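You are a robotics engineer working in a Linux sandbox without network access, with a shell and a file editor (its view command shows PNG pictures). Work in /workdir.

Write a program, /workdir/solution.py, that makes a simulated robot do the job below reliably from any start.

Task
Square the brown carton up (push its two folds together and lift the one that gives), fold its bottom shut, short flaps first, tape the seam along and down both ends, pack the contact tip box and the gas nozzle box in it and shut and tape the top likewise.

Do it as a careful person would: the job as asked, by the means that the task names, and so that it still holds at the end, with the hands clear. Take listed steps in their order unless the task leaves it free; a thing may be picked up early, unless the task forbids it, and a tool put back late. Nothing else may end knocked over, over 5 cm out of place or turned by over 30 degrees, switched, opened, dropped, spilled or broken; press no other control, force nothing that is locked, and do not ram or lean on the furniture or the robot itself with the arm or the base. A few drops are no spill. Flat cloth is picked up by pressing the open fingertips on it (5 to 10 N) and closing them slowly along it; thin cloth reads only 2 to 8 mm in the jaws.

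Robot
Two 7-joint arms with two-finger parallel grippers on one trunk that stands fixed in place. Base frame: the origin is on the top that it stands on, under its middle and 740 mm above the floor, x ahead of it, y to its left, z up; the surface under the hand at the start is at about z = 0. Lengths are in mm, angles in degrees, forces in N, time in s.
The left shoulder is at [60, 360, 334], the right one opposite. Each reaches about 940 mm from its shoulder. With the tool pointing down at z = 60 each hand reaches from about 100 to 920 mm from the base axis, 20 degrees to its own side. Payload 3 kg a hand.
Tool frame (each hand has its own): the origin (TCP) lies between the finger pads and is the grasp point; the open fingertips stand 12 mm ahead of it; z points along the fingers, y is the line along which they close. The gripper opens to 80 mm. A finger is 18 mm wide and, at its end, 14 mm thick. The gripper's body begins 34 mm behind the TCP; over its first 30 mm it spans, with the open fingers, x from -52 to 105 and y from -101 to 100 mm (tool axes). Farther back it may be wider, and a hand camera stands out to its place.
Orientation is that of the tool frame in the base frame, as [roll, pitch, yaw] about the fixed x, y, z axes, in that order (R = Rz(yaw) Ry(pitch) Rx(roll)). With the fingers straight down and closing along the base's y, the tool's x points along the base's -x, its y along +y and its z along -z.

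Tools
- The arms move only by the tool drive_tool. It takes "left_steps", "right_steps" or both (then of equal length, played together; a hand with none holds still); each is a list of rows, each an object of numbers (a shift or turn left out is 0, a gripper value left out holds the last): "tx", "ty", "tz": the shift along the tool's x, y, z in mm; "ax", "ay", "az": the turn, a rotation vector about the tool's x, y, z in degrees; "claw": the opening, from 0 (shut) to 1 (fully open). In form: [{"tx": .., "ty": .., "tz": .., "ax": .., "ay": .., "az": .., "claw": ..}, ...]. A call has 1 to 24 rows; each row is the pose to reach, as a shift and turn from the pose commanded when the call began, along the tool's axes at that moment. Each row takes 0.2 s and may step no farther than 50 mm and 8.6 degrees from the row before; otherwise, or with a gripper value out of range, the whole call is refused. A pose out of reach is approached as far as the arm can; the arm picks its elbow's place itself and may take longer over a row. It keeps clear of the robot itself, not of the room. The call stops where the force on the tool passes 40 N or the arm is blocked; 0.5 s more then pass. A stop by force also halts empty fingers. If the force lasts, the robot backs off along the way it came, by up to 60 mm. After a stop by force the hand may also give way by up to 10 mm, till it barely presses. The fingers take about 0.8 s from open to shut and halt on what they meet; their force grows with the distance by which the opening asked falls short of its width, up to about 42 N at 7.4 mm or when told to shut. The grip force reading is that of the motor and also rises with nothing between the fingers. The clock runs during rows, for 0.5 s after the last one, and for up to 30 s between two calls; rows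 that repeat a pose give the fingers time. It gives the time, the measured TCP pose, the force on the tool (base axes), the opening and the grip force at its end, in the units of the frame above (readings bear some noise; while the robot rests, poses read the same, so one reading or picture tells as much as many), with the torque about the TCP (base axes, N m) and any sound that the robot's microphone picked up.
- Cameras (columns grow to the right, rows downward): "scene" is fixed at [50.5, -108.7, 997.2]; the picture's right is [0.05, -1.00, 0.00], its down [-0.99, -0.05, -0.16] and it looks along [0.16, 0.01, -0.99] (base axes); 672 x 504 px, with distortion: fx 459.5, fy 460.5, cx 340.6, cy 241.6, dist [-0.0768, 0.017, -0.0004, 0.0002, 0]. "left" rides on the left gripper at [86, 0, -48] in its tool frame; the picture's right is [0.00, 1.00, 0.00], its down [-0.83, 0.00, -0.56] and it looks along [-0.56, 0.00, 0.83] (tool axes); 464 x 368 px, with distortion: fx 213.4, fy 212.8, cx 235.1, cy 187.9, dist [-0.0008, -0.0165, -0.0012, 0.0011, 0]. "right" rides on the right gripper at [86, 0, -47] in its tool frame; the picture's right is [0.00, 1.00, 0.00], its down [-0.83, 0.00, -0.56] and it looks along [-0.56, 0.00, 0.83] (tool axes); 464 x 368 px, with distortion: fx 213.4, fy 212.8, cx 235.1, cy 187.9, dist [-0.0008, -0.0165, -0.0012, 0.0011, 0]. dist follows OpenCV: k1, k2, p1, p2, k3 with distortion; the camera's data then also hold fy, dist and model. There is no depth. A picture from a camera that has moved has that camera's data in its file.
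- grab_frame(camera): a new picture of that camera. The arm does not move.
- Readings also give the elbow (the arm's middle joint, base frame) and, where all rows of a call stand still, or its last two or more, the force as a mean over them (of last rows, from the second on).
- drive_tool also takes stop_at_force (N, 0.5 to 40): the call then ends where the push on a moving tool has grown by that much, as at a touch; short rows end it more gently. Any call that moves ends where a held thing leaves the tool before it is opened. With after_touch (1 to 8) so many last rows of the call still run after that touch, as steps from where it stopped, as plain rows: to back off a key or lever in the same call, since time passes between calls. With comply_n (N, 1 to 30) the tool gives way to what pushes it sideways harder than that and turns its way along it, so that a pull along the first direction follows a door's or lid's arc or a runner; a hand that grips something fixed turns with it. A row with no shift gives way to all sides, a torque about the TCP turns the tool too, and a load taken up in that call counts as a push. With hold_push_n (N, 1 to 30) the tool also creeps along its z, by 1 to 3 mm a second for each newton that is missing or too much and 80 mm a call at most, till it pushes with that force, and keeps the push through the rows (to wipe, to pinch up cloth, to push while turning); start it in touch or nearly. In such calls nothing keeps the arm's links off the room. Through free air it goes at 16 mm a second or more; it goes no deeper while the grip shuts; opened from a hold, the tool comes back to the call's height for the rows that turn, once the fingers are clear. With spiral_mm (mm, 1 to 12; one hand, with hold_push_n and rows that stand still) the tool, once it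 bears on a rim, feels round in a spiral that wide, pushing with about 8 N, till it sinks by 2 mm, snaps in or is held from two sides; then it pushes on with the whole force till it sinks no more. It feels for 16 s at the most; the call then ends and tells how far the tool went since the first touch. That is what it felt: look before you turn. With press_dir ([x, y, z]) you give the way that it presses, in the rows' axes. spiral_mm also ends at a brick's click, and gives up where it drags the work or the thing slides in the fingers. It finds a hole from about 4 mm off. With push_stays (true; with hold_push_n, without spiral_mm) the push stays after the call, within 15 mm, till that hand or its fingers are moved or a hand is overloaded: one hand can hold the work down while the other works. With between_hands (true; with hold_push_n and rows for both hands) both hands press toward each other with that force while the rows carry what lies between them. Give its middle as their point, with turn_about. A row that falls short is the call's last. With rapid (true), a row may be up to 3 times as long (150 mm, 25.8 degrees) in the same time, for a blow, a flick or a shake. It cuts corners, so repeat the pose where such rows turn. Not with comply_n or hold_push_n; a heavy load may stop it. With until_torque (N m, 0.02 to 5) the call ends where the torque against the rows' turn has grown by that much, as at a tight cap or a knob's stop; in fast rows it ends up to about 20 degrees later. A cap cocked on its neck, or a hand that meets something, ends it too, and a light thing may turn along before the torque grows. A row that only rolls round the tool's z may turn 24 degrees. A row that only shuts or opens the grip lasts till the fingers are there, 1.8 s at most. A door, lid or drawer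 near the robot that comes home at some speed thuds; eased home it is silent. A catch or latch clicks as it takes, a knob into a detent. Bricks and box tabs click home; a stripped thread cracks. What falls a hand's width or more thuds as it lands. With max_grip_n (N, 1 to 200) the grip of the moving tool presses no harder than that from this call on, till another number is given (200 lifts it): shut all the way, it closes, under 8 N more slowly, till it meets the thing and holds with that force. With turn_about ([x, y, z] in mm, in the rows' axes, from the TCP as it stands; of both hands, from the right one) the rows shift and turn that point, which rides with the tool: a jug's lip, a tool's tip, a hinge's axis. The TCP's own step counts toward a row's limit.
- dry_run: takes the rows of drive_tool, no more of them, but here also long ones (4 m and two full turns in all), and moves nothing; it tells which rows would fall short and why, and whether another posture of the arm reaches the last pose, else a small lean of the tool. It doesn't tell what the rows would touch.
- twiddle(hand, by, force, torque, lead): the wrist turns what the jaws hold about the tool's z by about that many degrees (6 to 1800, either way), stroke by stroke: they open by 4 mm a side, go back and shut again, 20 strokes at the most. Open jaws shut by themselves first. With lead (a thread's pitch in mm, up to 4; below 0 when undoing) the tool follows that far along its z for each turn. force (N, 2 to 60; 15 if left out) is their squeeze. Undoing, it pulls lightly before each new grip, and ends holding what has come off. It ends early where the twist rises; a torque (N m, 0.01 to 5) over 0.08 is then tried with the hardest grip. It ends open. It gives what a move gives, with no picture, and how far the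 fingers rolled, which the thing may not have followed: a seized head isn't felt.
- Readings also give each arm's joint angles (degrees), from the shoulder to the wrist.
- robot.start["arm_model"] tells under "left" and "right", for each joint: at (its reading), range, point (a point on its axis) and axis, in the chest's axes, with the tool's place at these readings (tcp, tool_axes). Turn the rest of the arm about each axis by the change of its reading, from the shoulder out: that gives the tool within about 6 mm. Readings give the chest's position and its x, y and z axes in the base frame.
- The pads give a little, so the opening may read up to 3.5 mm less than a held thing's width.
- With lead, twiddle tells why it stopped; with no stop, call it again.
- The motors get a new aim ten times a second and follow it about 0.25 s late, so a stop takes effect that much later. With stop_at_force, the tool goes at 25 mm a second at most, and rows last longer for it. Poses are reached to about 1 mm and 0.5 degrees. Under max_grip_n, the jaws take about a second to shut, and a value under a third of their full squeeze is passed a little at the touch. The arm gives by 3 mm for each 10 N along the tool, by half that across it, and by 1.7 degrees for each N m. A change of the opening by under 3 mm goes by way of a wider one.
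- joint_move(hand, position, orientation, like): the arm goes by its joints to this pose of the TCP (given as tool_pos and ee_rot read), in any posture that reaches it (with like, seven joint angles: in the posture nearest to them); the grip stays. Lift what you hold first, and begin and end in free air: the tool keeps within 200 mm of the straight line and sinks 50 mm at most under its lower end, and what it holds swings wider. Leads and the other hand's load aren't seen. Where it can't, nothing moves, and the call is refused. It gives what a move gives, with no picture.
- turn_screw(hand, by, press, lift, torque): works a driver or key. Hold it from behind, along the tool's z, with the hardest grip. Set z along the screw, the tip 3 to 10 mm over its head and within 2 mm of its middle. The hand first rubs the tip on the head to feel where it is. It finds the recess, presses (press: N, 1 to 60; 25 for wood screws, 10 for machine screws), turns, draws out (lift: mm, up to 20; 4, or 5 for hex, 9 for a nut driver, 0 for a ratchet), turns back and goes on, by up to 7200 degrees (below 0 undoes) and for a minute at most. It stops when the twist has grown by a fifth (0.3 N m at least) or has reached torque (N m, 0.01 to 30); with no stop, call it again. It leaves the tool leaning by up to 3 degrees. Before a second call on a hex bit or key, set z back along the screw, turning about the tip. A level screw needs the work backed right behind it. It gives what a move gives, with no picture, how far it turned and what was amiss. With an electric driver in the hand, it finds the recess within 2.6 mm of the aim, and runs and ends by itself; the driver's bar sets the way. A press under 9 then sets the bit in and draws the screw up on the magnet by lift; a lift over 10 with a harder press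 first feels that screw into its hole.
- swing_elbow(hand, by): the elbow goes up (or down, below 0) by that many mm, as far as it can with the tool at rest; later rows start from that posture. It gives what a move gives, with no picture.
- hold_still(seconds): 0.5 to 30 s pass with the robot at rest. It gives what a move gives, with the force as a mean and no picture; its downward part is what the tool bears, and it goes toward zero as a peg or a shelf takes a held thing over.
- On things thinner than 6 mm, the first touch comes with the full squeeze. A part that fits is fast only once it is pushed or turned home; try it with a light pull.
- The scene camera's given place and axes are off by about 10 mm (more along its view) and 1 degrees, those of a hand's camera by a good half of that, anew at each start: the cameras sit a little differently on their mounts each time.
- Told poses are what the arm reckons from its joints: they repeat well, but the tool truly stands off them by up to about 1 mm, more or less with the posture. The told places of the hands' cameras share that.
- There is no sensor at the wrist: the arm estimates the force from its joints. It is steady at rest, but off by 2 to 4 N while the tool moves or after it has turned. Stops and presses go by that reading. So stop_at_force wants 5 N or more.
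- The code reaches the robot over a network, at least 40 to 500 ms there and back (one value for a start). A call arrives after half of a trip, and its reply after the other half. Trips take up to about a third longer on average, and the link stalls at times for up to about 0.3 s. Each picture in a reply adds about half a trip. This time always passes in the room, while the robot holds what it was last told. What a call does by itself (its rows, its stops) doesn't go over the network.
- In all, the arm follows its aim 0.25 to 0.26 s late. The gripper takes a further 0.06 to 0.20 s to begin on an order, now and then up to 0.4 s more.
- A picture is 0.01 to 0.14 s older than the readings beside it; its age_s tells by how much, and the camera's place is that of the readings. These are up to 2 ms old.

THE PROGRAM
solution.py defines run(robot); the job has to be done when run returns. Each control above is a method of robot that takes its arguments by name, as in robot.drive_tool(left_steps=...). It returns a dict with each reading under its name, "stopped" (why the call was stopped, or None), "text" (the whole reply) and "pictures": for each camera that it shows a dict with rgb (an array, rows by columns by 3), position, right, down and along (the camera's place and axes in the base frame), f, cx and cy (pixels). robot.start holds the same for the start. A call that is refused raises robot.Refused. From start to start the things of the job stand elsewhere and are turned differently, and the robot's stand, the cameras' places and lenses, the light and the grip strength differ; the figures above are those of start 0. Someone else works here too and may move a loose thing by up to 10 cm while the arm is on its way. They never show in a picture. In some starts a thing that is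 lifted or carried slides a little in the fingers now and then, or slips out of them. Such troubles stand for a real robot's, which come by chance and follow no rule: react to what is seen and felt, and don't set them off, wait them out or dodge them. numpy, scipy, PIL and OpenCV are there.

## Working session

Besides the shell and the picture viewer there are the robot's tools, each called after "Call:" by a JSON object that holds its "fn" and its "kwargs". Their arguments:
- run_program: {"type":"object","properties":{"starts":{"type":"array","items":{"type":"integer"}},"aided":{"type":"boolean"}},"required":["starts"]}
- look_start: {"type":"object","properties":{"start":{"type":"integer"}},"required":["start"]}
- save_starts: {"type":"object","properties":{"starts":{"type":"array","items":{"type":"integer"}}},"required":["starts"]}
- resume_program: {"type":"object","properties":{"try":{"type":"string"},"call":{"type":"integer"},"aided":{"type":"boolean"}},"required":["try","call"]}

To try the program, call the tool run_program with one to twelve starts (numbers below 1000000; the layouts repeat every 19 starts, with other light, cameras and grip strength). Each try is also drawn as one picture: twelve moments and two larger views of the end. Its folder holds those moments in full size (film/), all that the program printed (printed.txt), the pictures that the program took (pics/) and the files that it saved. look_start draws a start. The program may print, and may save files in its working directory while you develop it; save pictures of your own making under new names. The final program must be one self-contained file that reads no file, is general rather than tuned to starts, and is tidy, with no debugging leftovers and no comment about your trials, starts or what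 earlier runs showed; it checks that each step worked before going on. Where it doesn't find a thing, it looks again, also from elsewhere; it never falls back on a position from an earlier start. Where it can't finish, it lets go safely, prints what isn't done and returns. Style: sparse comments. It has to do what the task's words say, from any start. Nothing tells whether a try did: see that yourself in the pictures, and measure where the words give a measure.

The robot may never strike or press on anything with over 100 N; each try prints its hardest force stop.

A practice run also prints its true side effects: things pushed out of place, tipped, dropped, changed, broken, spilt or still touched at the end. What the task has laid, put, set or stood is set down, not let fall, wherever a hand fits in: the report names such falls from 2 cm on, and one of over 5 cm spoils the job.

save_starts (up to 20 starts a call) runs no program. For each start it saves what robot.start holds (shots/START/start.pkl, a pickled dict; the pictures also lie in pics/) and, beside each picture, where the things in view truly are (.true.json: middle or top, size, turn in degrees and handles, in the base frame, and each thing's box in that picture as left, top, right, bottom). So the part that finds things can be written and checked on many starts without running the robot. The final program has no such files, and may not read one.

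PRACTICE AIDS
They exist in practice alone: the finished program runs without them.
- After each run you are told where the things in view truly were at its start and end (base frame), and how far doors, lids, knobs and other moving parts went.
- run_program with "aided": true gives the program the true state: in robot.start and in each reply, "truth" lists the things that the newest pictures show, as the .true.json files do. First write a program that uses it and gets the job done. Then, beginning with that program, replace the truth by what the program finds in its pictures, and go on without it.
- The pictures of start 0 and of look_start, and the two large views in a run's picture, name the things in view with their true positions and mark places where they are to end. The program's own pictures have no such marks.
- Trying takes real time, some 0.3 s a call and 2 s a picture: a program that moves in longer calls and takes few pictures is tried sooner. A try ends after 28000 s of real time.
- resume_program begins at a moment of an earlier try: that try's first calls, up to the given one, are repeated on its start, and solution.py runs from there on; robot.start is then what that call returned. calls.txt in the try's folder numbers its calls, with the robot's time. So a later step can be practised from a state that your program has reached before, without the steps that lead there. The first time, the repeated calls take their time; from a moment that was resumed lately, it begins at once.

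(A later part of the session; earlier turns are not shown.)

```bash
cd /workdir; cat src/a_motion.py src/b_arms.py
```

```text
import numpy as np
import cv2
from scipy.optimize import least_squares
from scipy.spatial.transform import Rotation

inv = np.linalg.inv
ARMS = ('left', 'right')
SIDE = {'left': 1, 'right': -1}
OTHER = {'left': 'right', 'right': 'left'}


class Trouble(Exception):
    pass


# ---------------------------------------------------------------- poses

def tr(x=0, y=0, z=0):
    T = np.eye(4)
    T[:3, 3] = x if np.ndim(x) else (x, y, z)
    return T


def rot(vec):
    T = np.eye(4)
    T[:3, :3] = Rotation.from_rotvec(vec, degrees=True).as_matrix()
    return T


def rx(a):
    return rot([a, 0, 0])


def ry(a):
    return rot([0, a, 0])


def rz(a):
    return rot([0, 0, a])


def sin(a):
    return np.sin(np.radians(a))


def cos(a):
    return np.cos(np.radians(a))


def wrap(a, period=360):
    return (a + period / 2) % period - period / 2


def heading(T):
    return np.degrees(np.arctan2(T[1, 0], T[0, 0]))


def place(x, y, yaw):
    return tr(x, y, 0) @ rz(yaw)


def carry(T, points):
    return np.asarray(points, float) @ T[:3, :3].T + T[:3, 3]


def down(p, yaw, tilt=0, at=(0, 0, 0)):
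    """Fingers down, camera facing yaw, hand leaning that way by tilt, tool point `at` on p."""
    return tr(p) @ rz(yaw) @ ry(180 + tilt) @ tr(-np.array(at, float))


def turn_of(T):
    return Rotation.from_matrix(T[:3, :3]).as_rotvec(degrees=True)


def gap(A, B):
    return np.linalg.norm(A[:3, 3] - B[:3, 3]), np.linalg.norm(turn_of(inv(A) @ B))


def mix(A, B, s):
    T = A @ rot(turn_of(inv(A) @ B) * s)
    T[:3, 3] = A[:3, 3] + (B[:3, 3] - A[:3, 3]) * s
    return T


def listed(w):
    return w if isinstance(w, list) else [w]


def rows_of(ways, step, turn):
    """Cuts the arms' waypoint lists into synchronous rows; the first waypoint is left out."""
    n = max(map(len, ways.values()))
    ways = {a: w + w[-1:] * (n - len(w)) for a, w in ways.items()}
    rows = {a: [] for a in ways}
    for i in range(n - 1):
        gaps = [gap(w[i], w[i + 1]) for w in ways.values()]
        m = 1 + int(max(max(d / step, t / turn) for d, t in gaps) - 1e-6)
        for a, w in ways.items():
            rows[a] += [mix(w[i], w[i + 1], k / m) for k in range(1, m + 1)]
    return rows


# ---------------------------------------------------------------- kinematics

LOW = np.array([-164, -99, -164, 6, -164, -33, -209.])
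HIGH = np.array([164, 99, 164, 174, 164, 179, 119.])
REST = np.array([-5, -15, 0, 125, 0, 70, -5.])
LINKS = ((0, 334, 0), (0, 0, -1), (0, 316, 1), (82.5, 0, 1), (-82.5, 384, -1), (0, 0, 1), (88, 0, 1))
FLANGE = tr(0, 0, 207) @ rz(180)


def shoulder(arm):
    return np.array([60, 360 * SIDE[arm], 334.])


def senses(arm):
    m = -SIDE[arm]
    return np.array([m, 1, m, -1, m, -1, m])


def frames(arm, Q):
    """The seven joint frames and the tool frame, for any stack of joint readings."""
    q = np.radians(Q) * senses(arm) + [0, 0, 0, 0, 0, np.pi, 0]
    T, out = tr(60, 360 * SIDE[arm], 0), []
    for i, (a, d, sa) in enumerate(LINKS):
        c, s, ca = np.cos(q[..., i]), np.sin(q[..., i]), 1 - abs(sa)
        A = np.zeros(q.shape[:-1] + (4, 4))
        A[..., 0, 0], A[..., 0, 1], A[..., 0, 3] = c, -s, a
        A[..., 1, 0], A[..., 1, 1], A[..., 1, 2], A[..., 1, 3] = s * ca, c * ca, -sa, -d * sa
        A[..., 2, 0], A[..., 2, 1], A[..., 2, 2], A[..., 2, 3] = s * sa, c * sa, ca, d * ca
        A[..., 3, 3] = 1
        T = T @ A
        out.append(T)
    return np.stack(out + [T @ FLANGE], -3)


def postures(arm, T, step=6):
    """All joint solutions for a tool pose, sampled over the last joint."""
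    m = -SIDE[arm]
    t = np.radians(np.arange(LOW[6] + 3, HIGH[6], step) * m)
    z7 = T[:3, 2]
    x6 = np.outer(np.sin(t), T[:3, 1]) - np.outer(np.cos(t), T[:3, 0])
    D = shoulder(arm) - (T[:3, 3] - 207 * z7 - 88 * x6)
    upper, fore = np.hypot(316, 82.5), np.hypot(384, 82.5)
    out = []
    with np.errstate(invalid='ignore', divide='ignore'):
        inner = np.arccos((upper ** 2 + fore ** 2 - (D * D).sum(1)) / (2 * upper * fore))
        q4 = np.pi + np.arctan2(82.5, 316) + np.arctan2(82.5, 384) - inner
        c4, s4 = np.cos(q4)[:, None], np.sin(q4)[:, None]
        u, w = 82.5 - 82.5 * c4 + 316 * s4, 384 + 316 * c4 + 82.5 * s4
        dx, dy = (D * x6).sum(1), -D @ z7
        for wrist in (1, -1):
            q6 = np.arctan2(dx, dy) + wrist * np.arccos(-w[:, 0] / np.hypot(dx, dy))
            c6, s6 = np.cos(q6)[:, None], np.sin(q6)[:, None]
            z5, x5 = s6 * x6 - c6 * z7, c6 * x6 + s6 * z7
            x4 = (D + w * z5) / u
            q5 = np.arctan2(-(x4 * np.cross(z5, x5)).sum(1), (x4 * x5).sum(1))
            z3, x3 = c4 * z5 - s4 * x4, c4 * x4 + s4 * z5
            for lean in (1, -1):
                q1 = np.arctan2(lean * z3[:, 1], lean * z3[:, 0])
                q2 = lean * np.arccos(np.clip(z3[:, 2], -1, 1))
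                z2 = np.stack([-np.sin(q1), np.cos(q1), 0 * q1], 1)
                q3 = np.arctan2((x3 * z2).sum(1), (x3 * np.cross(z2, z3)).sum(1))
                j6 = (1.5 * np.pi - q6) % (2 * np.pi) - np.pi / 2
                out.append(np.degrees(np.stack([q1 * m, q2, q3 * m, q4, q5 * m, j6, t * m], 1)))
    Q = np.concatenate(out)
    return Q[((Q >= LOW) & (Q <= HIGH)).all(1)]


def track(arm, Q, path):
    """How the joints follow a tool path from each posture in Q: (postures, rows, 7)."""
    Q, out = np.array(Q, float, ndmin=2), []
    for T in path:
        for _ in range(2):
            F = frames(arm, Q)
            axes = F[:, :7, :3, 2] * senses(arm)[:, None]
            Jt = np.concatenate([np.cross(axes, F[:, 7:, :3, 3] - F[:, :7, :3, 3]) / 1000, axes], -1)
            miss = Rotation.from_matrix(T[:3, :3] @ np.swapaxes(F[:, 7, :3, :3], 1, 2)).as_rotvec()
            e = np.c_[(T[:3, 3] - F[:, 7, :3, 3]) / 1000, miss]
            step = Jt @ np.linalg.solve(np.swapaxes(Jt, 1, 2) @ Jt + 1e-5 * np.eye(6), e[..., None])
            Q = Q + np.degrees(step[..., 0])
        out.append(Q)
    return np.stack(out, 1)


def leeway(Q):
    return np.minimum(Q - LOW, HIGH - Q).min(-1)


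# Spheres on the links: frame, centre, radius. From WRIST on they ride with the tool; from HAND on they are the gripper.
BALLS = np.array(
    [(2, 0, 0, -230, 62), (2, 0, 0, -160, 62), (2, 0, 0, -90, 62), (2, 30, 20, -30, 62), (3, 0, 0, -40, 60),
     (3, 0, 0, 40, 60), (3, -60, 60, 10, 60), (4, 0, 0, -280, 60), (4, 0, 10, -220, 58), (4, 0, 55, -165, 40),
     (4, 0, 80, -110, 36), (4, 0, 90, -55, 38), (4, 0, 75, 0, 52), (5, 0, 0, 0, 52), (5, 45, 0, 5, 50),
     (6, 0, 0, -36, 48), (6, 0, 0, 10, 50), (6, 0, 0, 60, 46), (7, 0, 0, -112, 42), (7, -58, 0, -124, 30)]
    + [(7, 0, y, -62, 31) for y in (-72, -36, 0, 36, 72)]
    + [(7, -38, 0, -62, 21), (7, 90, 0, -58, 20), (7, 55, 0, -84, 14), (7, 0, 47, -6, 18), (7, 0, -47, -6, 18)], float)
WRIST, HAND = 15, 18


def balls(arm, Q, load=()):
    B = np.vstack([BALLS] + [(7, *b) for b in load])
    F = frames(arm, Q)[..., B[:, 0].astype(int), :3, :]
    return np.einsum('...ij,...j->...i', F, np.c_[B[:, 1:4], np.ones(len(B))]), B[:, 4]


def to_segment(C, a, b):
    a = np.array(a, float)
    d = np.array(b) - a
    t = np.clip((C - a) @ d / (d @ d + 1e-9), 0, 1)
    return np.linalg.norm(C - a - t[..., None] * d, axis=-1)


def to_box(C, T, half):
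    q = np.abs((C - T[:3, 3]) @ T[:3, :3]) - half
    return np.linalg.norm(np.maximum(q, 0), axis=-1) + np.minimum(q.max(-1), 0)


def apart(C, R, D, S):
    """Least distance between two sets of spheres."""
    d2 = (C * C).sum(-1)[..., :, None] + (D * D).sum(-1)[..., None, :] - 2 * C @ np.swapaxes(D, -1, -2)
    return (np.sqrt(np.maximum(d2, 0)) - R[:, None] - S).min((-1, -2))
# ---------------------------------------------------------------- moving

class Arms:
    """Plans and makes the moves. `room` and `things` are the boxes to keep clear of."""

    def __init__(self, robot):
        self.robot, self.now = robot, robot.start
        self.aim = {a: self.pose(a) for a in ARMS}
        self.load = {a: [] for a in ARMS}
        self.room, self.things = {}, {}
        self.bounds = np.array([[-300, -700], [740, 700.]])
        self.rng = np.random.default_rng(0)

    def pose(self, arm):
        T = tr(self.now[arm + '_tool_pos'])
        T[:3, :3] = Rotation.from_euler('xyz', self.now[arm + '_ee_rot'], degrees=True).as_matrix()
        return T

    def joints(self, arm):
        return np.array(self.now[arm + '_joint angles'], float)

    def force(self, arm):
        return np.array(self.now[arm + '_ft_force'], float)

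    def width(self, arm):
        return self.now[arm + '_grip_width']

    def lag(self, arm):
        """How far the tool is held back from its aim (base axes)."""
        return self.pose(arm)[:3, 3] - self.aim[arm][:3, 3]

    def clearance(self, arm, Q, working=False, other=True):
        """Least distance to everything else; a working hand may touch the table and the things."""
        C, R = balls(arm, Q, self.load[arm])
        n = HAND if working else len(R)
        sh, across = shoulder(arm), shoulder(OTHER[arm])
        d = np.minimum(to_segment(C, across * [1, 1, 0], across) - 85, to_segment(C, (0, 0, 0), (0, 0, 100)) - 50)
        d = np.minimum(d, to_segment(C, (0, 0, 100), (-250, 0, 1000)) - 25)
        d = np.minimum(d, np.minimum(C[..., :2] - self.bounds[0], self.bounds[1] - C[..., :2]).min(-1))
        for box in self.room.values():
            d = np.minimum(d, to_box(C, *box))
        d[..., 9:] = np.minimum(d[..., 9:], to_segment(C[..., 9:, :], sh * [1, 1, 0], sh) - 70)
        d[..., :n] = np.minimum(d[..., :n], C[..., :n, 2])
        for box in self.things.values():
            d[..., :n] = np.minimum(d[..., :n], to_box(C[..., :n, :], *box))
        d = np.minimum((d - R).min(-1), apart(C[..., 13:, :], R[13:], C[..., :3, :], R[:3]))
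        if other:
            d = np.minimum(d, apart(C, R, *balls(OTHER[arm], self.joints(OTHER[arm]), self.load[OTHER[arm]])))
        return d

    def merit(self, arm, P, other):
        """Worst of joint leeway (degrees) and clearance (in 2 mm) along tracked paths."""
        jump = np.abs(np.diff(P, axis=1, prepend=P[:, :1])).max((1, 2))
        return np.minimum(np.minimum(leeway(P).min(1), 35 - jump), self.clearance(arm, P, True, other).min(1) / 2)

    def options(self, arm, path, other):
        """Joint paths along a tool path, the best first."""
        Q = postures(arm, path[0])
        if len(Q):
            Q = Q[(leeway(Q) > 1) & (self.clearance(arm, Q, True, other) > -20)]
        q = self.joints(arm)
        d, t = gap(self.aim[arm], path[0])
        if d < 400 and t < 120:
            lead = track(arm, q, rows_of({arm: [self.aim[arm], path[0]]}, 30, 8)[arm])
            if leeway(lead).min() > 1:
                Q = np.vstack([Q, lead[:, -1]])
        if not len(Q):
            return np.zeros(0), np.zeros((0, len(path), 7))
        P = track(arm, Q, path)
        merit = self.merit(arm, P, other)
        value = np.minimum(merit, 12 + merit / 10) - np.abs(P[:, 0] - q).max(1) / 90
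        order = np.argsort(-value)[:40]
        return value[order] + 1, P[order]

    def choose(self, ways):
        """The postures from which the arms can best follow these ways together, and their worth."""
        rows = rows_of({a: w[:1] + w for a, w in ways.items()}, 30, 9)
        found = {a: self.options(a, rows[a], len(ways) == 1) for a in ways}
        if not all(len(v) for v, _ in found.values()):
            return -99, None
        if len(ways) == 1:
            (arm, (value, P)), = found.items()
            return value[0], {arm: P[0]}
        (lv, LP), (rv, RP) = found['left'], found['right']
        (LC, LR), (RC, RR) = balls('left', LP, self.load['left']), balls('right', RP, self.load['right'])
        best = (-99, 0, 0)
        for i in range(len(lv)):
            if lv[i] + 3 < best[0]:
                break
            room = np.minimum(apart(LC[i, :, :WRIST], LR[:WRIST], RC, RR),
                              apart(LC[i], LR, RC[:, :, :WRIST], RR[:WRIST])).min(1) / 2
            value = np.minimum(np.minimum(rv, lv[i]), room) + (np.minimum(rv, 14) + min(lv[i], 14)) / 10
            best = max(best, (value.max(), i, value.argmax()))
        return best[0] - 1, {'left': LP[best[1]], 'right': RP[best[2]]}

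    def free(self, arm, A, B, ends):
        """What share of each straight joint move from A to B stays clear; less is asked near the two ends."""
        A, B = np.broadcast_arrays(np.array(A, ndmin=2), np.array(B, ndmin=2))
        n = int(np.abs(A - B).max() / 5) + 1
        share, live = np.zeros(len(A)), np.arange(len(A))
        for first in range(1, n + 1, 4):
            s = np.arange(first, min(first + 4, n + 1)) / n
            L = A[live, None] + (B - A)[live, None] * s[:, None]
            need = np.full(L.shape[:2], 30.)
            for q, have in ends:
                need = np.minimum(need, have - 3 + np.abs(L - q).max(-1) / 3)
            count = np.cumprod(self.clearance(arm, L) >= need, 1).sum(1)
            share[live] = (first - 1 + count) / n
            live = live[count == len(s)]
            if not len(live):
                break
        return share

    def route(self, arm, goal):
        """Joint waypoints to the goal, from two random trees that grow toward each other."""
        start = self.joints(arm)
        ends = [(q, self.clearance(arm, q)) for q in (start, goal)]
        if self.free(arm, start, goal, ends)[0] == 1:
            return [start, goal]
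        weight = np.array([1, 1.5, 1, 1.5, .5, .5, .3])
        trees = [[[start]], [[goal]]]
        for spread in (20, 30, 30, 40, 40, 50, 50, 60, 60, 70, 70, 70):
            for tree in trees:
                roots = [tree[i * (i % 4 > 0)] for i in self.rng.integers(len(tree), size=120)]
                A = np.array([r[-1] for r in roots])
                B = A + (REST - A) * self.rng.uniform(-1, 1, (len(A), 1)).clip(0) * [.6, 1, 1, 1, 1, 1, .2]
                B = np.clip(B + self.rng.uniform(-1, 1, A.shape) * spread / weight.clip(.6), LOW + 8, HIGH - 8)
                share = self.free(arm, A, B, ends)
                tree += [r + [a + (b - a) * s] for r, a, b, s in zip(roots, A, B, share) if s > .3]
            tips = [np.array([r[-1] for r in tree]) for tree in trees]
            cost = [np.array([np.linalg.norm(np.diff(r, axis=0) * weight, axis=1).sum() for r in t]) for t in trees]
            total = (cost[0][:, None] + cost[1]) * 15 / spread
            total += np.linalg.norm((tips[0][:, None] - tips[1]) * weight, axis=-1)
            total *= self.rng.uniform(1, 1 + spread / 50, total.shape)
            I, J = np.unravel_index(np.argsort(total, axis=None)[:300], total.shape)
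            ok = self.free(arm, tips[0][I], tips[1][J], ends) == 1
            if ok.any():
                way, short = trees[0][I[ok.argmax()]] + trees[1][J[ok.argmax()]][::-1], [start]
                while len(way) > 1:
                    seen = self.free(arm, way[0], way[1:], ends) == 1
                    way = way[1 + max(np.flatnonzero(seen), default=0):]
                    short.append(way[0])
                return short
        return None

    def swing(self, arm, A, B):
        """One straight joint move, in pieces if the robot will not take it whole; False if it ends elsewhere."""
        span = np.abs(B - A).max()
        P = frames(arm, A + (B - A) * np.linspace(0, 1, 12)[:, None])[:, 7]
        p = P[:, :3, 3]
        if to_segment(p, p[0], p[-1]).max() < 150 and min(p[0, 2], p[-1, 2]) - p[:, 2].min() < 35:
            angles = Rotation.from_matrix(P[-1, :3, :3]).as_euler('xyz', degrees=True)
            try:
                self.now = self.robot.joint_move(hand=arm, position=p[-1].tolist(), orientation=angles.tolist(),
                                                 like=B.tolist())
                self.aim[arm] = P[-1] if gap(P[-1], self.pose(arm))[0] < 4 else self.pose(arm)
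                span = 0
            except self.robot.Refused:
                if span < 30:
                    self.drive(**{arm: list(P[2::3])})
                    span = 0
        if span:
            return self.swing(arm, A, (A + B) / 2) and self.swing(arm, self.joints(arm), B)
        if self.now['stopped']:
            raise Trouble(f'the {arm} arm ran into something')
        return np.abs(self.joints(arm) - B).max() < 15

    def reach(self, arm, goal):
        """Takes the arm to a posture through free air."""
        for _ in range(4):
            if np.abs(self.joints(arm) - goal).max() < 1:
                return True
            way = self.route(arm, goal)
            if way is None:
                return False
            if all(self.swing(arm, self.joints(arm), B) for B in way[1:]):
                return True
        return False

    def enter(self, goals):
        """Takes the arms to these postures, the one with more room first."""
        for arm in sorted(goals, key=lambda a: -self.clearance(a, goals[a])):
            other = OTHER[arm]
            blocked = self.clearance(arm, goals[arm]) < min(20, self.clearance(arm, goals[arm], other=False))
            if blocked and np.abs(self.joints(other) - goals.get(other, REST)).max() > 15 or not self.reach(arm, goals[arm]):
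                if not (self.reach(other, REST) and self.reach(arm, goals[arm]) and self.reach(other, goals.get(other, REST))):
                    raise Trouble(f'no free way for the {arm} arm')

    def select(self, scripts):
        """The script that the arms follow best, its worth and their joint paths.

        A script is a list of stages, each the arguments of a drive or a check to call; the first gives the start."""
        found = []
        for script in scripts:
            ways = {a: [script[0][a]] for a in ARMS if a in script[0]}
            for stage in script[1:]:
                if not callable(stage):
                    parts = {a: listed(stage.get(a, w[-1])) for a, w in ways.items()}
                    for a, part in parts.items():
                        ways[a] += part + part[-1:] * (max(map(len, parts.values())) - len(part))
            found.append((script, *self.choose(ways)))
            if found[-1][1] > 11:
                break
        return max(found, key=lambda f: f[1])

    def perform(self, *scripts):
        script, worth, plan = self.select(scripts)
        if worth < -1:
            raise Trouble('the arms cannot follow the planned move')
        if 'claw' in script[0]:
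            self.drive(claw=script[0]['claw'], **{a: self.aim[a] for a in plan})
        self.enter({a: P[0] for a, P in plan.items()})
        for stage in script[1:]:
            if callable(stage):
                stage()
            elif not self.drive(**stage):
                raise Trouble('a hand met more resistance than it should')
        return script

    def drive(self, step=40, turn=8, claw=None, dwell=0, **more):
        """Drives left= and/or right= through their waypoints; False if stopped on the way."""
        ways = {a: more.pop(a) for a in ARMS if a in more}
        rows = rows_of({a: [self.aim[a]] + listed(w) for a, w in ways.items()}, step, turn)
        rows = {a: r + r[-1:] * dwell for a, r in rows.items()}
        for i in range(0, max(map(len, rows.values())), 24):
            steps = {}
            for a, r in rows.items():
                moves = [inv(self.aim[a]) @ T for T in r[i:i + 24]]
                grip = {} if claw is None else {'claw': (claw[a] if isinstance(claw, dict) else claw) / 80}
                steps[a + '_steps'] = [dict(zip(('tx', 'ty', 'tz', 'ax', 'ay', 'az'),
                                                np.r_[D[:3, 3], turn_of(D)].tolist()), **grip) for D in moves]
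            self.now = self.robot.drive_tool(**steps, **more)
            for a, r in rows.items():
                self.aim[a] = r[i:i + 24][-1]
            if self.now['stopped'] or any(gap(self.pose(a), self.aim[a])[0] > 20 for a in rows):
                self.aim.update({a: self.pose(a) for a in rows})
                return False
        return True

    def grip(self, arm, width, **more):
        self.drive(claw=width, **{arm: self.aim[arm]}, **more)
        return self.width(arm)
```

```bash
cd /workdir; cat src/e_job.py tools/dev.py solution.py
```

```text
# ---------------------------------------------------------------- the job

TIP = (0, 0, 12)
UPRIGHT = np.array([[-1, 0, 0, 0], [0, 0, 1, 0], [0, 1, 0, 0], [0, 0, 0, 1.]])


def arc(angle, bite=None):
    """A flap's free edge (inward, up) from its crease, pressed in a little while it stands steep."""
    r = 71 - (np.interp(angle, [0, 45, 70], [4.5, 1, 0]) if bite is None else bite)
    return r * sin(angle) - 2 * cos(angle) * (angle > 0), r * cos(angle) + 2 * sin(angle)


def gun_at(F, x, z, lean, y=0):
    """The tape gun with its roller's middle at (x, z) over the seam, set to be drawn toward -x."""
    return F @ tr(x, y, z) @ rz(180) @ UPRIGHT @ rz(-lean) @ tr(-141, 50, 0)


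class Job(Arms):
    def rest(self, arm):
        if np.abs(self.joints(arm) - REST).max() > 15:
            self.enter({arm: REST})

    def roll_scripts(self, F, angle, spot):
        """Both hands take the carton by its ends and roll it about its length; F is its place on the table."""
        turns = np.linspace(0, angle, 1 + abs(angle) // 15)
        a = np.abs(turns)
        if abs(angle) == 90:
            high, holds = 74 * cos(a) + 116 * sin(a), [(0, 0), (-angle, 33)]
        else:
            high, holds = 74 * sin(a) + np.maximum(116 * cos(a), -50 * cos(a)), [(180, -13)]
            high = np.maximum(high, np.interp(a, [0, 90, 130, 180], [0, 118, 100, 0]))
        high[1:-1] += 12
        for roll, grip in holds:
            def hands(rows, out):
                def hand(arm, i):
                    T = mix(F, spot, turns[i] / angle) @ tr(0, 0, high[i]) @ rx(turns[i]) @ tr(0, 0, grip) @ rx(roll)
                    tilt = -15 * cos(roll + turns[i])
                    return T @ rz(90 - 90 * SIDE[arm]) @ tr(104 + out + 9 * abs(sin(tilt))) @ ry(tilt - 90) @ tr(0, 0, -12)
                return {arm: [hand(arm, i) for i in rows] for arm in ARMS}
            yield [dict({a: w[0] for a, w in hands([0], 35).items()}, claw=40), dict(hands([0], 5), step=20),
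                   dict(hands([0], -3.5), step=3), dict(hands(range(1, len(a) - 1), -3.5), step=15, turn=5),
                   dict(hands([-1], -3.5), step=6, turn=3), dict(hands([-1], 4), step=4), dict(hands([-1], 35), step=20)]

    def short_scripts(self, F, end, arm):
        for side in (1, -1):
            def at(*a):
                inward, up = arc(*a)
                return F @ down([end * (102 - inward), side * 33, up - 4], -90 * side, 0, TIP)
            yield [{arm: at(0, -35), 'claw': 0}, {arm: at(0, -3), 'step': 20}, {arm: at(0), 'step': 3},
                   {arm: [at(a) for a in (10, 20, 30, 45, 60, 75, 90, 104)], 'step': 7},
                   {arm: [at(80, 0), at(55, -5), at(35, -55)], 'step': 15}]

    @staticmethod
    def long_pose(F, side, x, tilts, angle, bite=None, out=0):
        inward, up = arc(angle, bite)
        tilt = np.interp(angle, [0, 30, 90], tilts)
        return F @ down([x, side * (72 - inward + out), up + 3 * sin(tilt)], -90 * side, -tilt, TIP)

    def first_long_scripts(self, F):
        """One hand keeps both short flaps down till the long flap that the other folds has caught them."""
        for side in (-1, 1):
            for arm in ARMS:
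                holder = OTHER[arm]
                hold = lambda z, x=0: F @ down([x * SIDE[holder], -side * 35, z], 90 * side, 0, TIP)
                at = lambda *a: self.long_pose(F, side, 55 * SIDE[arm], (20, 35, 20), *a)
                yield [{holder: hold(105), arm: at(0, -40, 70), 'claw': {holder: 80, arm: 0}, 'side': side},
                       {holder: hold(45), 'step': 20}, {holder: hold(-1), 'step': 6},
                       {arm: [at(0, -20), at(0, -3)], 'step': 20}, {arm: at(0), 'step': 3},
                       {arm: [at(a) for a in (10, 20, 30)], 'step': 5},
                       {holder: [hold(105), hold(130, 190)], 'step': 25},
                       {arm: [at(a) for a in (45, 60, 75, 90)], 'step': 7},
                       {arm: [at(70, 0), at(45, -5), at(25, -50)], 'step': 15}]

    def second_long_scripts(self, F, side, arm):
        for tilt in (10, 25):
            at = lambda *a: self.long_pose(F, side, 0, (tilt,) * 3, *a)
            yield [{arm: at(0, -35), 'claw': 0}, {arm: at(0, -3), 'step': 20}, {arm: at(0), 'step': 3},
                   {arm: [at(a) for a in (10, 20, 30, 45, 60, 75, 90)], 'step': 7},
                   {arm: [at(70, 0), at(45, -5), at(25, -50)], 'step': 15}]

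    @staticmethod
    def gun_holds():
        return [down([-52, -18, 1], 180, 20)]

    @staticmethod
    def gun_balls(hold):
        B = np.array([(33, 7, 0, 60), (95, -30, 0, 36), (140, -48, 0, 30), (-90, -18, 0, 22), (-135, -18, 0, 22)], float)
        return np.c_[carry(inv(hold), B[:, :3]), B[:, 3]]

    def pick_scripts(self, G, arm, hold):
        T = G @ hold
        return [{arm: T @ tr(0, 0, -70), 'claw': 60}, {arm: T @ tr(0, 0, -15), 'step': 20}, {arm: T, 'step': 5},
                {arm: T, 'claw': 0, 'dwell': 4}, {arm: tr(0, 0, 20) @ T, 'step': 7}, {arm: tr(0, 0, 110) @ T, 'step': 20}]
"""dev harness: loads src/*.py into one namespace, adds logging and truth"""
import sys,glob,os,time,threading,pickle
for _f in sorted(glob.glob('/workdir/src/[a-z]_*.py')): exec(compile(open(_f).read(),_f,'exec'))
np.set_printoptions(precision=1,suppress=True,linewidth=200)
def guard(sec):
    def bite(): print('WATCHDOG',flush=True);os._exit(3)
    t=threading.Timer(sec,bite);t.daemon=True;t.start()
def log(s,arms,tag=''):
    r=s.now
    for a in arms:
        print(f"{r['time']:.0f} {tag}{a[0]} p{np.round(r[a+'_tool_pos']).astype(int)} lag{s.lag(a)} {gap(s.pose(a),s.aim[a])[1]:.1f}d F{np.round(s.force(a)).astype(int)} w{s.width(a):.0f} q{np.round(s.joints(a)).astype(int)}",(r['stopped'] or '')[:95],*[f'{k}:{v}' for k,v in r.items() if not k.startswith(('left','right','chest','time','text','stop','truth','pictures'))])
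def patch():
    d0=Arms.drive;s0=Arms.swing;c0=Arms.choose
    def drive(s,*a,**k):
        ok=d0(s,*a,**k);log(s,[x for x in ARMS if x in k],'' if ok else 'FAIL ');return ok
    def swing(s,arm,A,B):
        n=s.now;ok=s0(s,arm,A,B)
        if not ok:log(s,[arm],f'swing want{B.round()} ')
        return ok
    def choose(s,ways):
        t=time.time();w,P=c0(s,ways)
        print('  choose %.0f'%w,*([] if P is None else [f"{a[0]}{p[0].round().astype(int)} m{leeway(p).min():.0f} c{s.clearance(a,p,True,len(P)==1).min():.0f}" for a,p in P.items()]),'%.1fs'%(time.time()-t));return w,P
    Arms.drive,Arms.swing,Arms.choose=drive,swing,choose
class Truth:
    def __init__(s,robot):s.robot=robot;s.t={}
    def __call__(s,*cams,show=True):
        new={}
        for c in cams or('scene',):
            r=s.robot.grab_frame(camera=c)
            new.update({t['name'].replace('brown carton','c').replace(' flap','').replace('bottom','bot'):t for t in r.get('truth',[])})
        s.t=new
        if show:
            o=[f"{n[2:]}={t['now']:.0f}" for n,t in sorted(new.items()) if 'now' in t and(abs(t['now'])>.6) and n not in('c back wall','c right wall')]
            K=s.K()
            if K is not None:o.append(f"K{K[:3,3].round()} x{K[:3,0].round(2).tolist()} y{K[:3,1].round(2).tolist()}")
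            o+=[str(t) for n,t in new.items() if 'tape' in n and 'gun' not in n]
            print('   T:','; '.join(o))
        return new
    def K(s):
        """square carton's frame (centre of the walls) from the parts in view"""
        M={'c':(0,0,-72),'c back wall':(0,0,72),'c left wall':(-102,0,0),'c right wall':(102,0,0)};A=[];B=[]
        for n,p in M.items():
            if n in s.t:A.append(p);B.append(s.t[n]['centre'])
        for w,p in(('front',(0,45.5,-72)),('back',(0,45.5,72)),('left',(-102,41.5,0)),('right',(102,41.5,0))):
            for e,k in(('top',1),('bot',-1)):
                if f'c {w} {e}' in s.t:A.append(np.array(p)*[1,k,1]);B.append(s.t[f'c {w} {e}']['pivot'])
        if len(A)<3:return None
        A=np.array(A,float);B=np.array(B,float);R=Rotation.align_vectors(B-B.mean(0),A-A.mean(0))[0].as_matrix()
        T=np.eye(4);T[:3,:3]=R;T[:3,3]=B.mean(0)-R@A.mean(0);return T
class Fake:
    """kinematic stand-in for the robot"""
    class Refused(Exception):pass
    def __init__(s,n=7):
        s.start=pickle.load(open(f'/workdir/shots/{n}/start.pkl','rb'));s.q={a:np.array(s.start[a+'_joint angles'],float) for a in ARMS};s.t=0;s.w={a:80 for a in ARMS}
        s.T={a:frames(a,s.q[a])[7] for a in ARMS};s.start={**s.start,**s.out()}
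    def out(s):
        r={'time':s.t,'stopped':None}
        for a in ARMS:
            T=frames(a,s.q[a])[7];r.update({a+'_tool_pos':T[:3,3],a+'_ee_rot':Rotation.from_matrix(T[:3,:3]).as_euler('xyz',degrees=True),a+'_joint angles':s.q[a],a+'_ft_force':[0,0,0],a+'_grip_width':s.w[a]})
        return r
    def joint_move(s,hand,position,orientation,like):
        s.t+=1.2+np.abs(s.q[hand]-like).max()/45;s.q[hand]=np.array(like);s.T[hand]=frames(hand,s.q[hand])[7];return s.out()
    def drive_tool(s,**k):
        for a in ARMS:
            rows=k.get(a+'_steps')
            if rows:
                path=[s.T[a]@tr(d['tx'],d['ty'],d['tz'])@rot([d['ax'],d['ay'],d['az']]) for d in rows];P=track(a,s.q[a],path)[0]
                if leeway(P).min()<1:print('!!! LIMIT',a,P[leeway(P).argmin()].round())
                s.q[a]=P[-1];s.T[a]=path[-1];n=len(rows)
                if 'claw' in rows[-1]:s.w[a]=rows[-1]['claw']*80
        s.t+=.7+.2*n;return s.out()
    def grab_frame(s,camera):return {}
    def hold_still(s,seconds):return s.out()
def hand_parts(w):
    P={'body':(tr(0,0,-46),[22,101,12]),'body2':(tr(0,0,-82),[30,101,26]),'block':(tr(-40,0,-61),[12,17,19]),'cam':(tr(92,0,-60)@ry(-34),[12,12,12]),
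       'stalk':(tr(57,0,-80)@ry(-25),[32,5,5]),'bump':(tr(-55,0,-126),[30,25,16])}
    for k in range(4):P[f'wrist{k}']=(tr(0,0,-135)@rz(22.5*k),[44,9,25]);P[f'link{k}']=(tr(0,0,-225)@rz(22.5*k),[51,10,65])
    for s in(1,-1):P[f'pad{s}']=(tr(0,s*(w/2+7),2),[9,7,10]);P[f'fin{s}']=(tr(0,s*(w/2+15),-21),[10,11,13])
    return P
def _pts(T,h):
    g=np.stack(np.meshgrid(*[np.linspace(-x,x,int(x/3)+2) for x in h]),-1).reshape(-1,3);return carry(T,g[(np.abs(g)>=np.array(h)-1e-6).any(1)])
def nearest(A,B,n=2):
    o=[]
    for a,(Ta,ha) in A.items():
        p=None
        for b,(Tb,hb) in B.items():
            if np.linalg.norm(Ta[:3,3]-Tb[:3,3])>np.linalg.norm(ha)+np.linalg.norm(hb)+40:continue
            if p is None:p=_pts(Ta,ha)
            o.append((round(float(to_box(p,Tb,np.array(hb)).min())),a,b))
    return sorted(o)[:n]
def hand_at(T,w,skip=()):return {k:(T@A,h) for k,(A,h) in hand_parts(w).items() if not k.startswith(skip)}
def carton_parts(F,short=(0,0),long=(0,0),foot=0):
    """F at long pivots; flaps: +x,-x / +y,-y"""
    P={}
    for k,s in enumerate((1,-1)):
        P[f'swall{s}']=(F@tr(102*s,0,-47.5),[2,72,43.5]);P[f'lwall{s}']=(F@tr(0,72*s,-45.5),[102,2,45.5])
        P[f'sflap{s}']=(F@tr(102*s,0,-4)@ry(-s*short[k])@tr(0,0,35.5),[2,67,35.5]);P[f'lflap{s}']=(F@tr(0,72*s,0)@rx(s*long[k])@tr(0,0,35.5),[100,2,35.5])
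    return P

class Spy:
    def __init__(s,r):s.r=r;s.start=r.start;s.Refused=r.Refused
    def __getattr__(s,n):
        f=getattr(s.r,n)
        def g(**k):
            try:return f(**k)
            except s.Refused as e:print('REFUSED',n,k.get('hand'),np.round(k.get('like',0)),e);raise
        return g
def true_hold(j,t,arm,hold):
    d=t(arm,show=False).get('red tape gun')
    if d is None:print('no gun');return hold
    G=j.pose(arm)@inv(hold);c,h=carry(inv(G),[d['centre'],d['handles'][0]]);v=c-h
    D=tr(c[0],0,c[2])@ry(-np.degrees(np.arctan2(v[2],v[0])));print('  gun slip',c,'%.0f deg'%np.degrees(np.arctan2(v[2],v[0])),h)
    return inv(D)@hold
exec(open('/workdir/tools/dev.py').read())
def run(robot):
    guard(400);patch();j=Job(Spy(robot));t=Truth(robot)
    j.bounds=np.array([[-150,-700],[900,690.]])
    F=place(312.5,12.5,87)@tr(0,0,162)
    arm,holder='left','right'
    hold=j.gun_holds()[0]
    j.load[arm]=j.gun_balls(hold)
    j.things['carton']=(F@tr(0,0,-80),np.array([104,74,82]))
    g=lambda *a:gun_at(F,*a)@hold
    h=lambda z,x=-45:F@down([x,0,z+4.5],0,-30,TIP)
    D=j.drive
    j.aim[arm]=g(75,11.5,80)
    D(right=[h(40,-60),h(80,-120)],step=20)
    j.enter({holder:np.array([-50,-15,0,125,0,70,-5.])})
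    D(left=g(0,11.5,80),step=8)
    D(left=g(-95,11.5,45),step=8,turn=3);t('scene')
    D(left=[g(-104-10*cos(a),2+10*sin(a),40) for a in(90,60,30,0)],step=3);t('scene')
    D(left=g(-114,-20,40),step=5);t('scene')
    D(left=g(-114,-48,40),step=5);t('scene')
    D(left=g(-114,-48,55),turn=3);t('scene')
    D(left=g(-114,-48,70),turn=3);t('scene')
    D(left=g(-150,-20,65),step=8);t('scene')
    D(left=g(-150,80,65),step=15);t('scene')
```

View /workdir/start0/pics/000_scene.png

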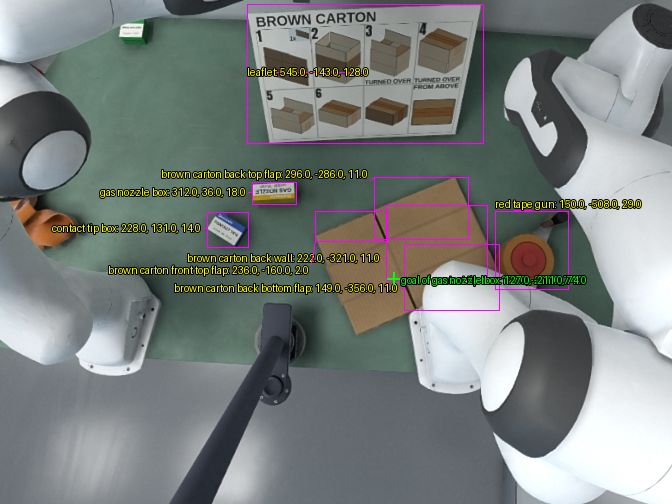

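```bash
cd /workdir; cat runs/035_start7/printed.txt | cut -c1-220; ls runs/035_start7 runs/035_start7/film runs/035_start7/pics; cat exp/s1.py; cat exp/fake.py; cat runs/033_start7/solution.py
```

```text
269 r p[ 305 -113  248] lag[-1.   0.3 -8.6] 0.7d F[-3  2 -3] w80 q[-95  59 114 172 -53  34 -16] 
278 l p[315  11 371] lag[1.5 0.1 2.2] 0.3d F[1 1 6] w22 q[ -91  -27  118  101   44  136 -151]  heard:rip, rip
285 l p[ 304 -196  333] lag[1.4 0.2 0.8] 0.6d F[1 4 0] w22 q[-113  -63  138   43   84  150  -85]  heard:rip
   T: back bot=90; back top=1; front bot=90; front top=1; left bot=90; left wall=90; K[313.  12. 116.] x[0.05, 1.0, 0.0] y[-0.0, 0.0, -1.0]
288 FAIL l p[ 303 -211  327] lag[0. 0. 0.] 0.0d F[ 0  3 -4] w22 q[-121  -72  145   25   92  149  -69] 
   T: back bot=90; back top=1; front bot=90; front top=1; left bot=90; left wall=90; K[313.  14. 117.] x[0.05, 1.0, -0.0] y[0.0, -0.0, -1.0]
290 FAIL l p[ 301 -214  316] lag[0. 0. 0.] 0.0d F[ 2  3 -3] w22 q[-120  -73  141   25   94  148  -70] 
   T: back bot=90; back top=1; front bot=90; front top=1; left bot=90; left wall=90; K[313.  24. 117.] x[0.04, 1.0, 0.0] y[0.0, 0.0, -1.0]
292 FAIL l p[ 299 -216  302] lag[0. 0. 0.] 0.0d F[ 2  2 -2] w22 q[-120  -75  138   24   98  148  -70] 
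   T: back bot=90; back top=1; front bot=90; front top=1; left bot=90; left wall=90; K[313.  24. 117.] x[0.04, 1.0, 0.0] y[0.0, 0.0, -1.0]
294 l p[ 304 -186  290] lag[ 0.8 -0.5 -0.7] 0.7d F[ 1  1 -4] w22 q[ -98  -84   88   57  127  166 -101] 
   T: back bot=90; back top=1; front bot=90; front top=1; left bot=90; left wall=90; K[314.  27. 117.] x[0.04, 1.0, 0.0] y[-0.0, 0.0, -1.0]
296 l p[ 306 -138  306] lag[ 0.7 -0.3  0.2] 0.8d F[ 2  1 -4] w22 q[ -89  -84   82   75  111  170 -132] 
   T: back bot=90; back top=1; front bot=90; front top=1; left bot=90; left wall=90; K[314.  27. 117.] x[0.04, 1.0, -0.0] y[-0.0, -0.0, -1.0]
299 l p[ 304 -190  330] lag[ 1.3 -0.3 -0.1] 0.5d F[ 1  2 -6] w22 q[ -97  -75   95   58  115  161 -111] 
   T: back bot=90; back top=1; front bot=90; front top=1; left bot=90; left wall=90; K[314.  27. 117.] x[0.04, 1.0, -0.0] y[-0.0, -0.0, -1.0]
301 l p[ 304 -192  430] lag[ 0.7 -1.7  0.1] 0.6d F[ 2  2 -4] w22 q[-104  -65  102   48  120  160  -93]  heard:snap
   T: back bot=90; front bot=90; left bot=90; left wall=90; K[314.  27. 117.] x[0.04, 1.0, 0.0] y[0.0, 0.0, -1.0]
runs/035_start7:
calls.txt
film
film.png
pics
printed.txt
solution.py

runs/035_start7/film:
00_251s.png
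01_265s.png
02_283s.png
03_285s.png
04_288s.png
05_290s.png
06_292s.png
07_294s.png
08_296s.png
09_299s.png
10_302s.png
11_302s.png

runs/035_start7/pics:
206_left.json
206_left.png
214_scene.json
214_scene.png
216_scene.json
216_scene.png
218_scene.json
218_scene.png
220_scene.json
220_scene.png
222_scene.json
222_scene.png
224_scene.json
224_scene.png
226_scene.json
226_scene.png
228_scene.json
228_scene.png
exec(open('/workdir/tools/dev.py').read())
guard(500)
f=Fake(7);j=Job(f)
hold=j.gun_holds()[0]
WEDGE=(tr(509,-235,128)@ry(36.2),np.array([5,305,160]))
def gunway(F):
    g=lambda *a:gun_at(F,*a)@hold
    return [g(170,-30,95),g(110,-48,95),g(110,0,95),g(75,12,80),g(-30,12,75),g(-104,12,45),g(-114,0,40),g(-114,-48,40),g(-120,-45,62),g(-150,60,65)]
for arm in ARMS:
    j.load[arm]=j.gun_balls(hold)
    j.room={} if arm=='left' else {'leaf':WEDGE}
    j.bounds=np.array([[-150,-700],[900 if arm=='left' else 750,690.]])
    for yaw in((60,75,90,105,120,150,180) if arm=='left' else (0,30,60,75,90,105,120)):
        o=[]
        for x,y in((280,-80),(280,0),(280,80),(320,-80),(320,0),(320,80)):
            v=[]
            for z in(162,94):
                F=place(x,y,yaw)@tr(0,0,z);w=gunway(F)
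                val,P=j.options(arm,rows_of({arm:w[:1]+w},30,9)[arm],False)
                v.append(j.merit(arm,P,False).max() if len(P) else -99)
            o.append('(%d,%d):%3.0f/%3.0f'%(x,y,*v))
        print(arm,yaw,*o)
import sys
exec(open('/workdir/solution.py').read())
run(Fake(int(sys.argv[1]) if len(sys.argv)>1 else 7))
exec(open('/workdir/tools/dev.py').read())
def run(robot):
    guard(400);patch();j=Job(Spy(robot));t=Truth(robot)
    j.bounds=np.array([[-150,-700],[900,690.]])
    t('scene');K=t.K()
    if K is None:K=tr(314,14,117)@rz(88)@rx(-90)
    j.things['carton']=(K,np.array([104,116,74]))
    F=place(K[0,3],K[1,3],heading(K))@tr(0,0,162.5)
    G=tr(246,475,29)@rz(180)
    arm,holder='left','right'
    hold=j.gun_holds()[0]
    j.rest(holder)
    for _ in range(3):
        j.perform(j.pick_scripts(G,arm,hold)[:1])
        d=t(arm,show=False).get('red tape gun')
        if d is None:break
        G2=tr(d['centre'])@rz(d['yaw']);same=gap(G,G2)[0]<2;G=G2;print(d['centre'],d['yaw'])
        if same:break
    j.perform(j.pick_scripts(G,arm,hold));true_hold(j,t,arm,hold)
    j.load[arm]=j.gun_balls(hold)
    g=lambda *a:gun_at(F,*a)@hold
    h=lambda z,x=-45:F@down([x,0,z+4.5],0,-30,TIP)
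    j.perform([{arm:g(170,-30,95),holder:h(100)},{holder:h(55),'step':20,'claw':80},{holder:h(-3),'step':6},lambda:true_hold(j,t,arm,hold)])
```

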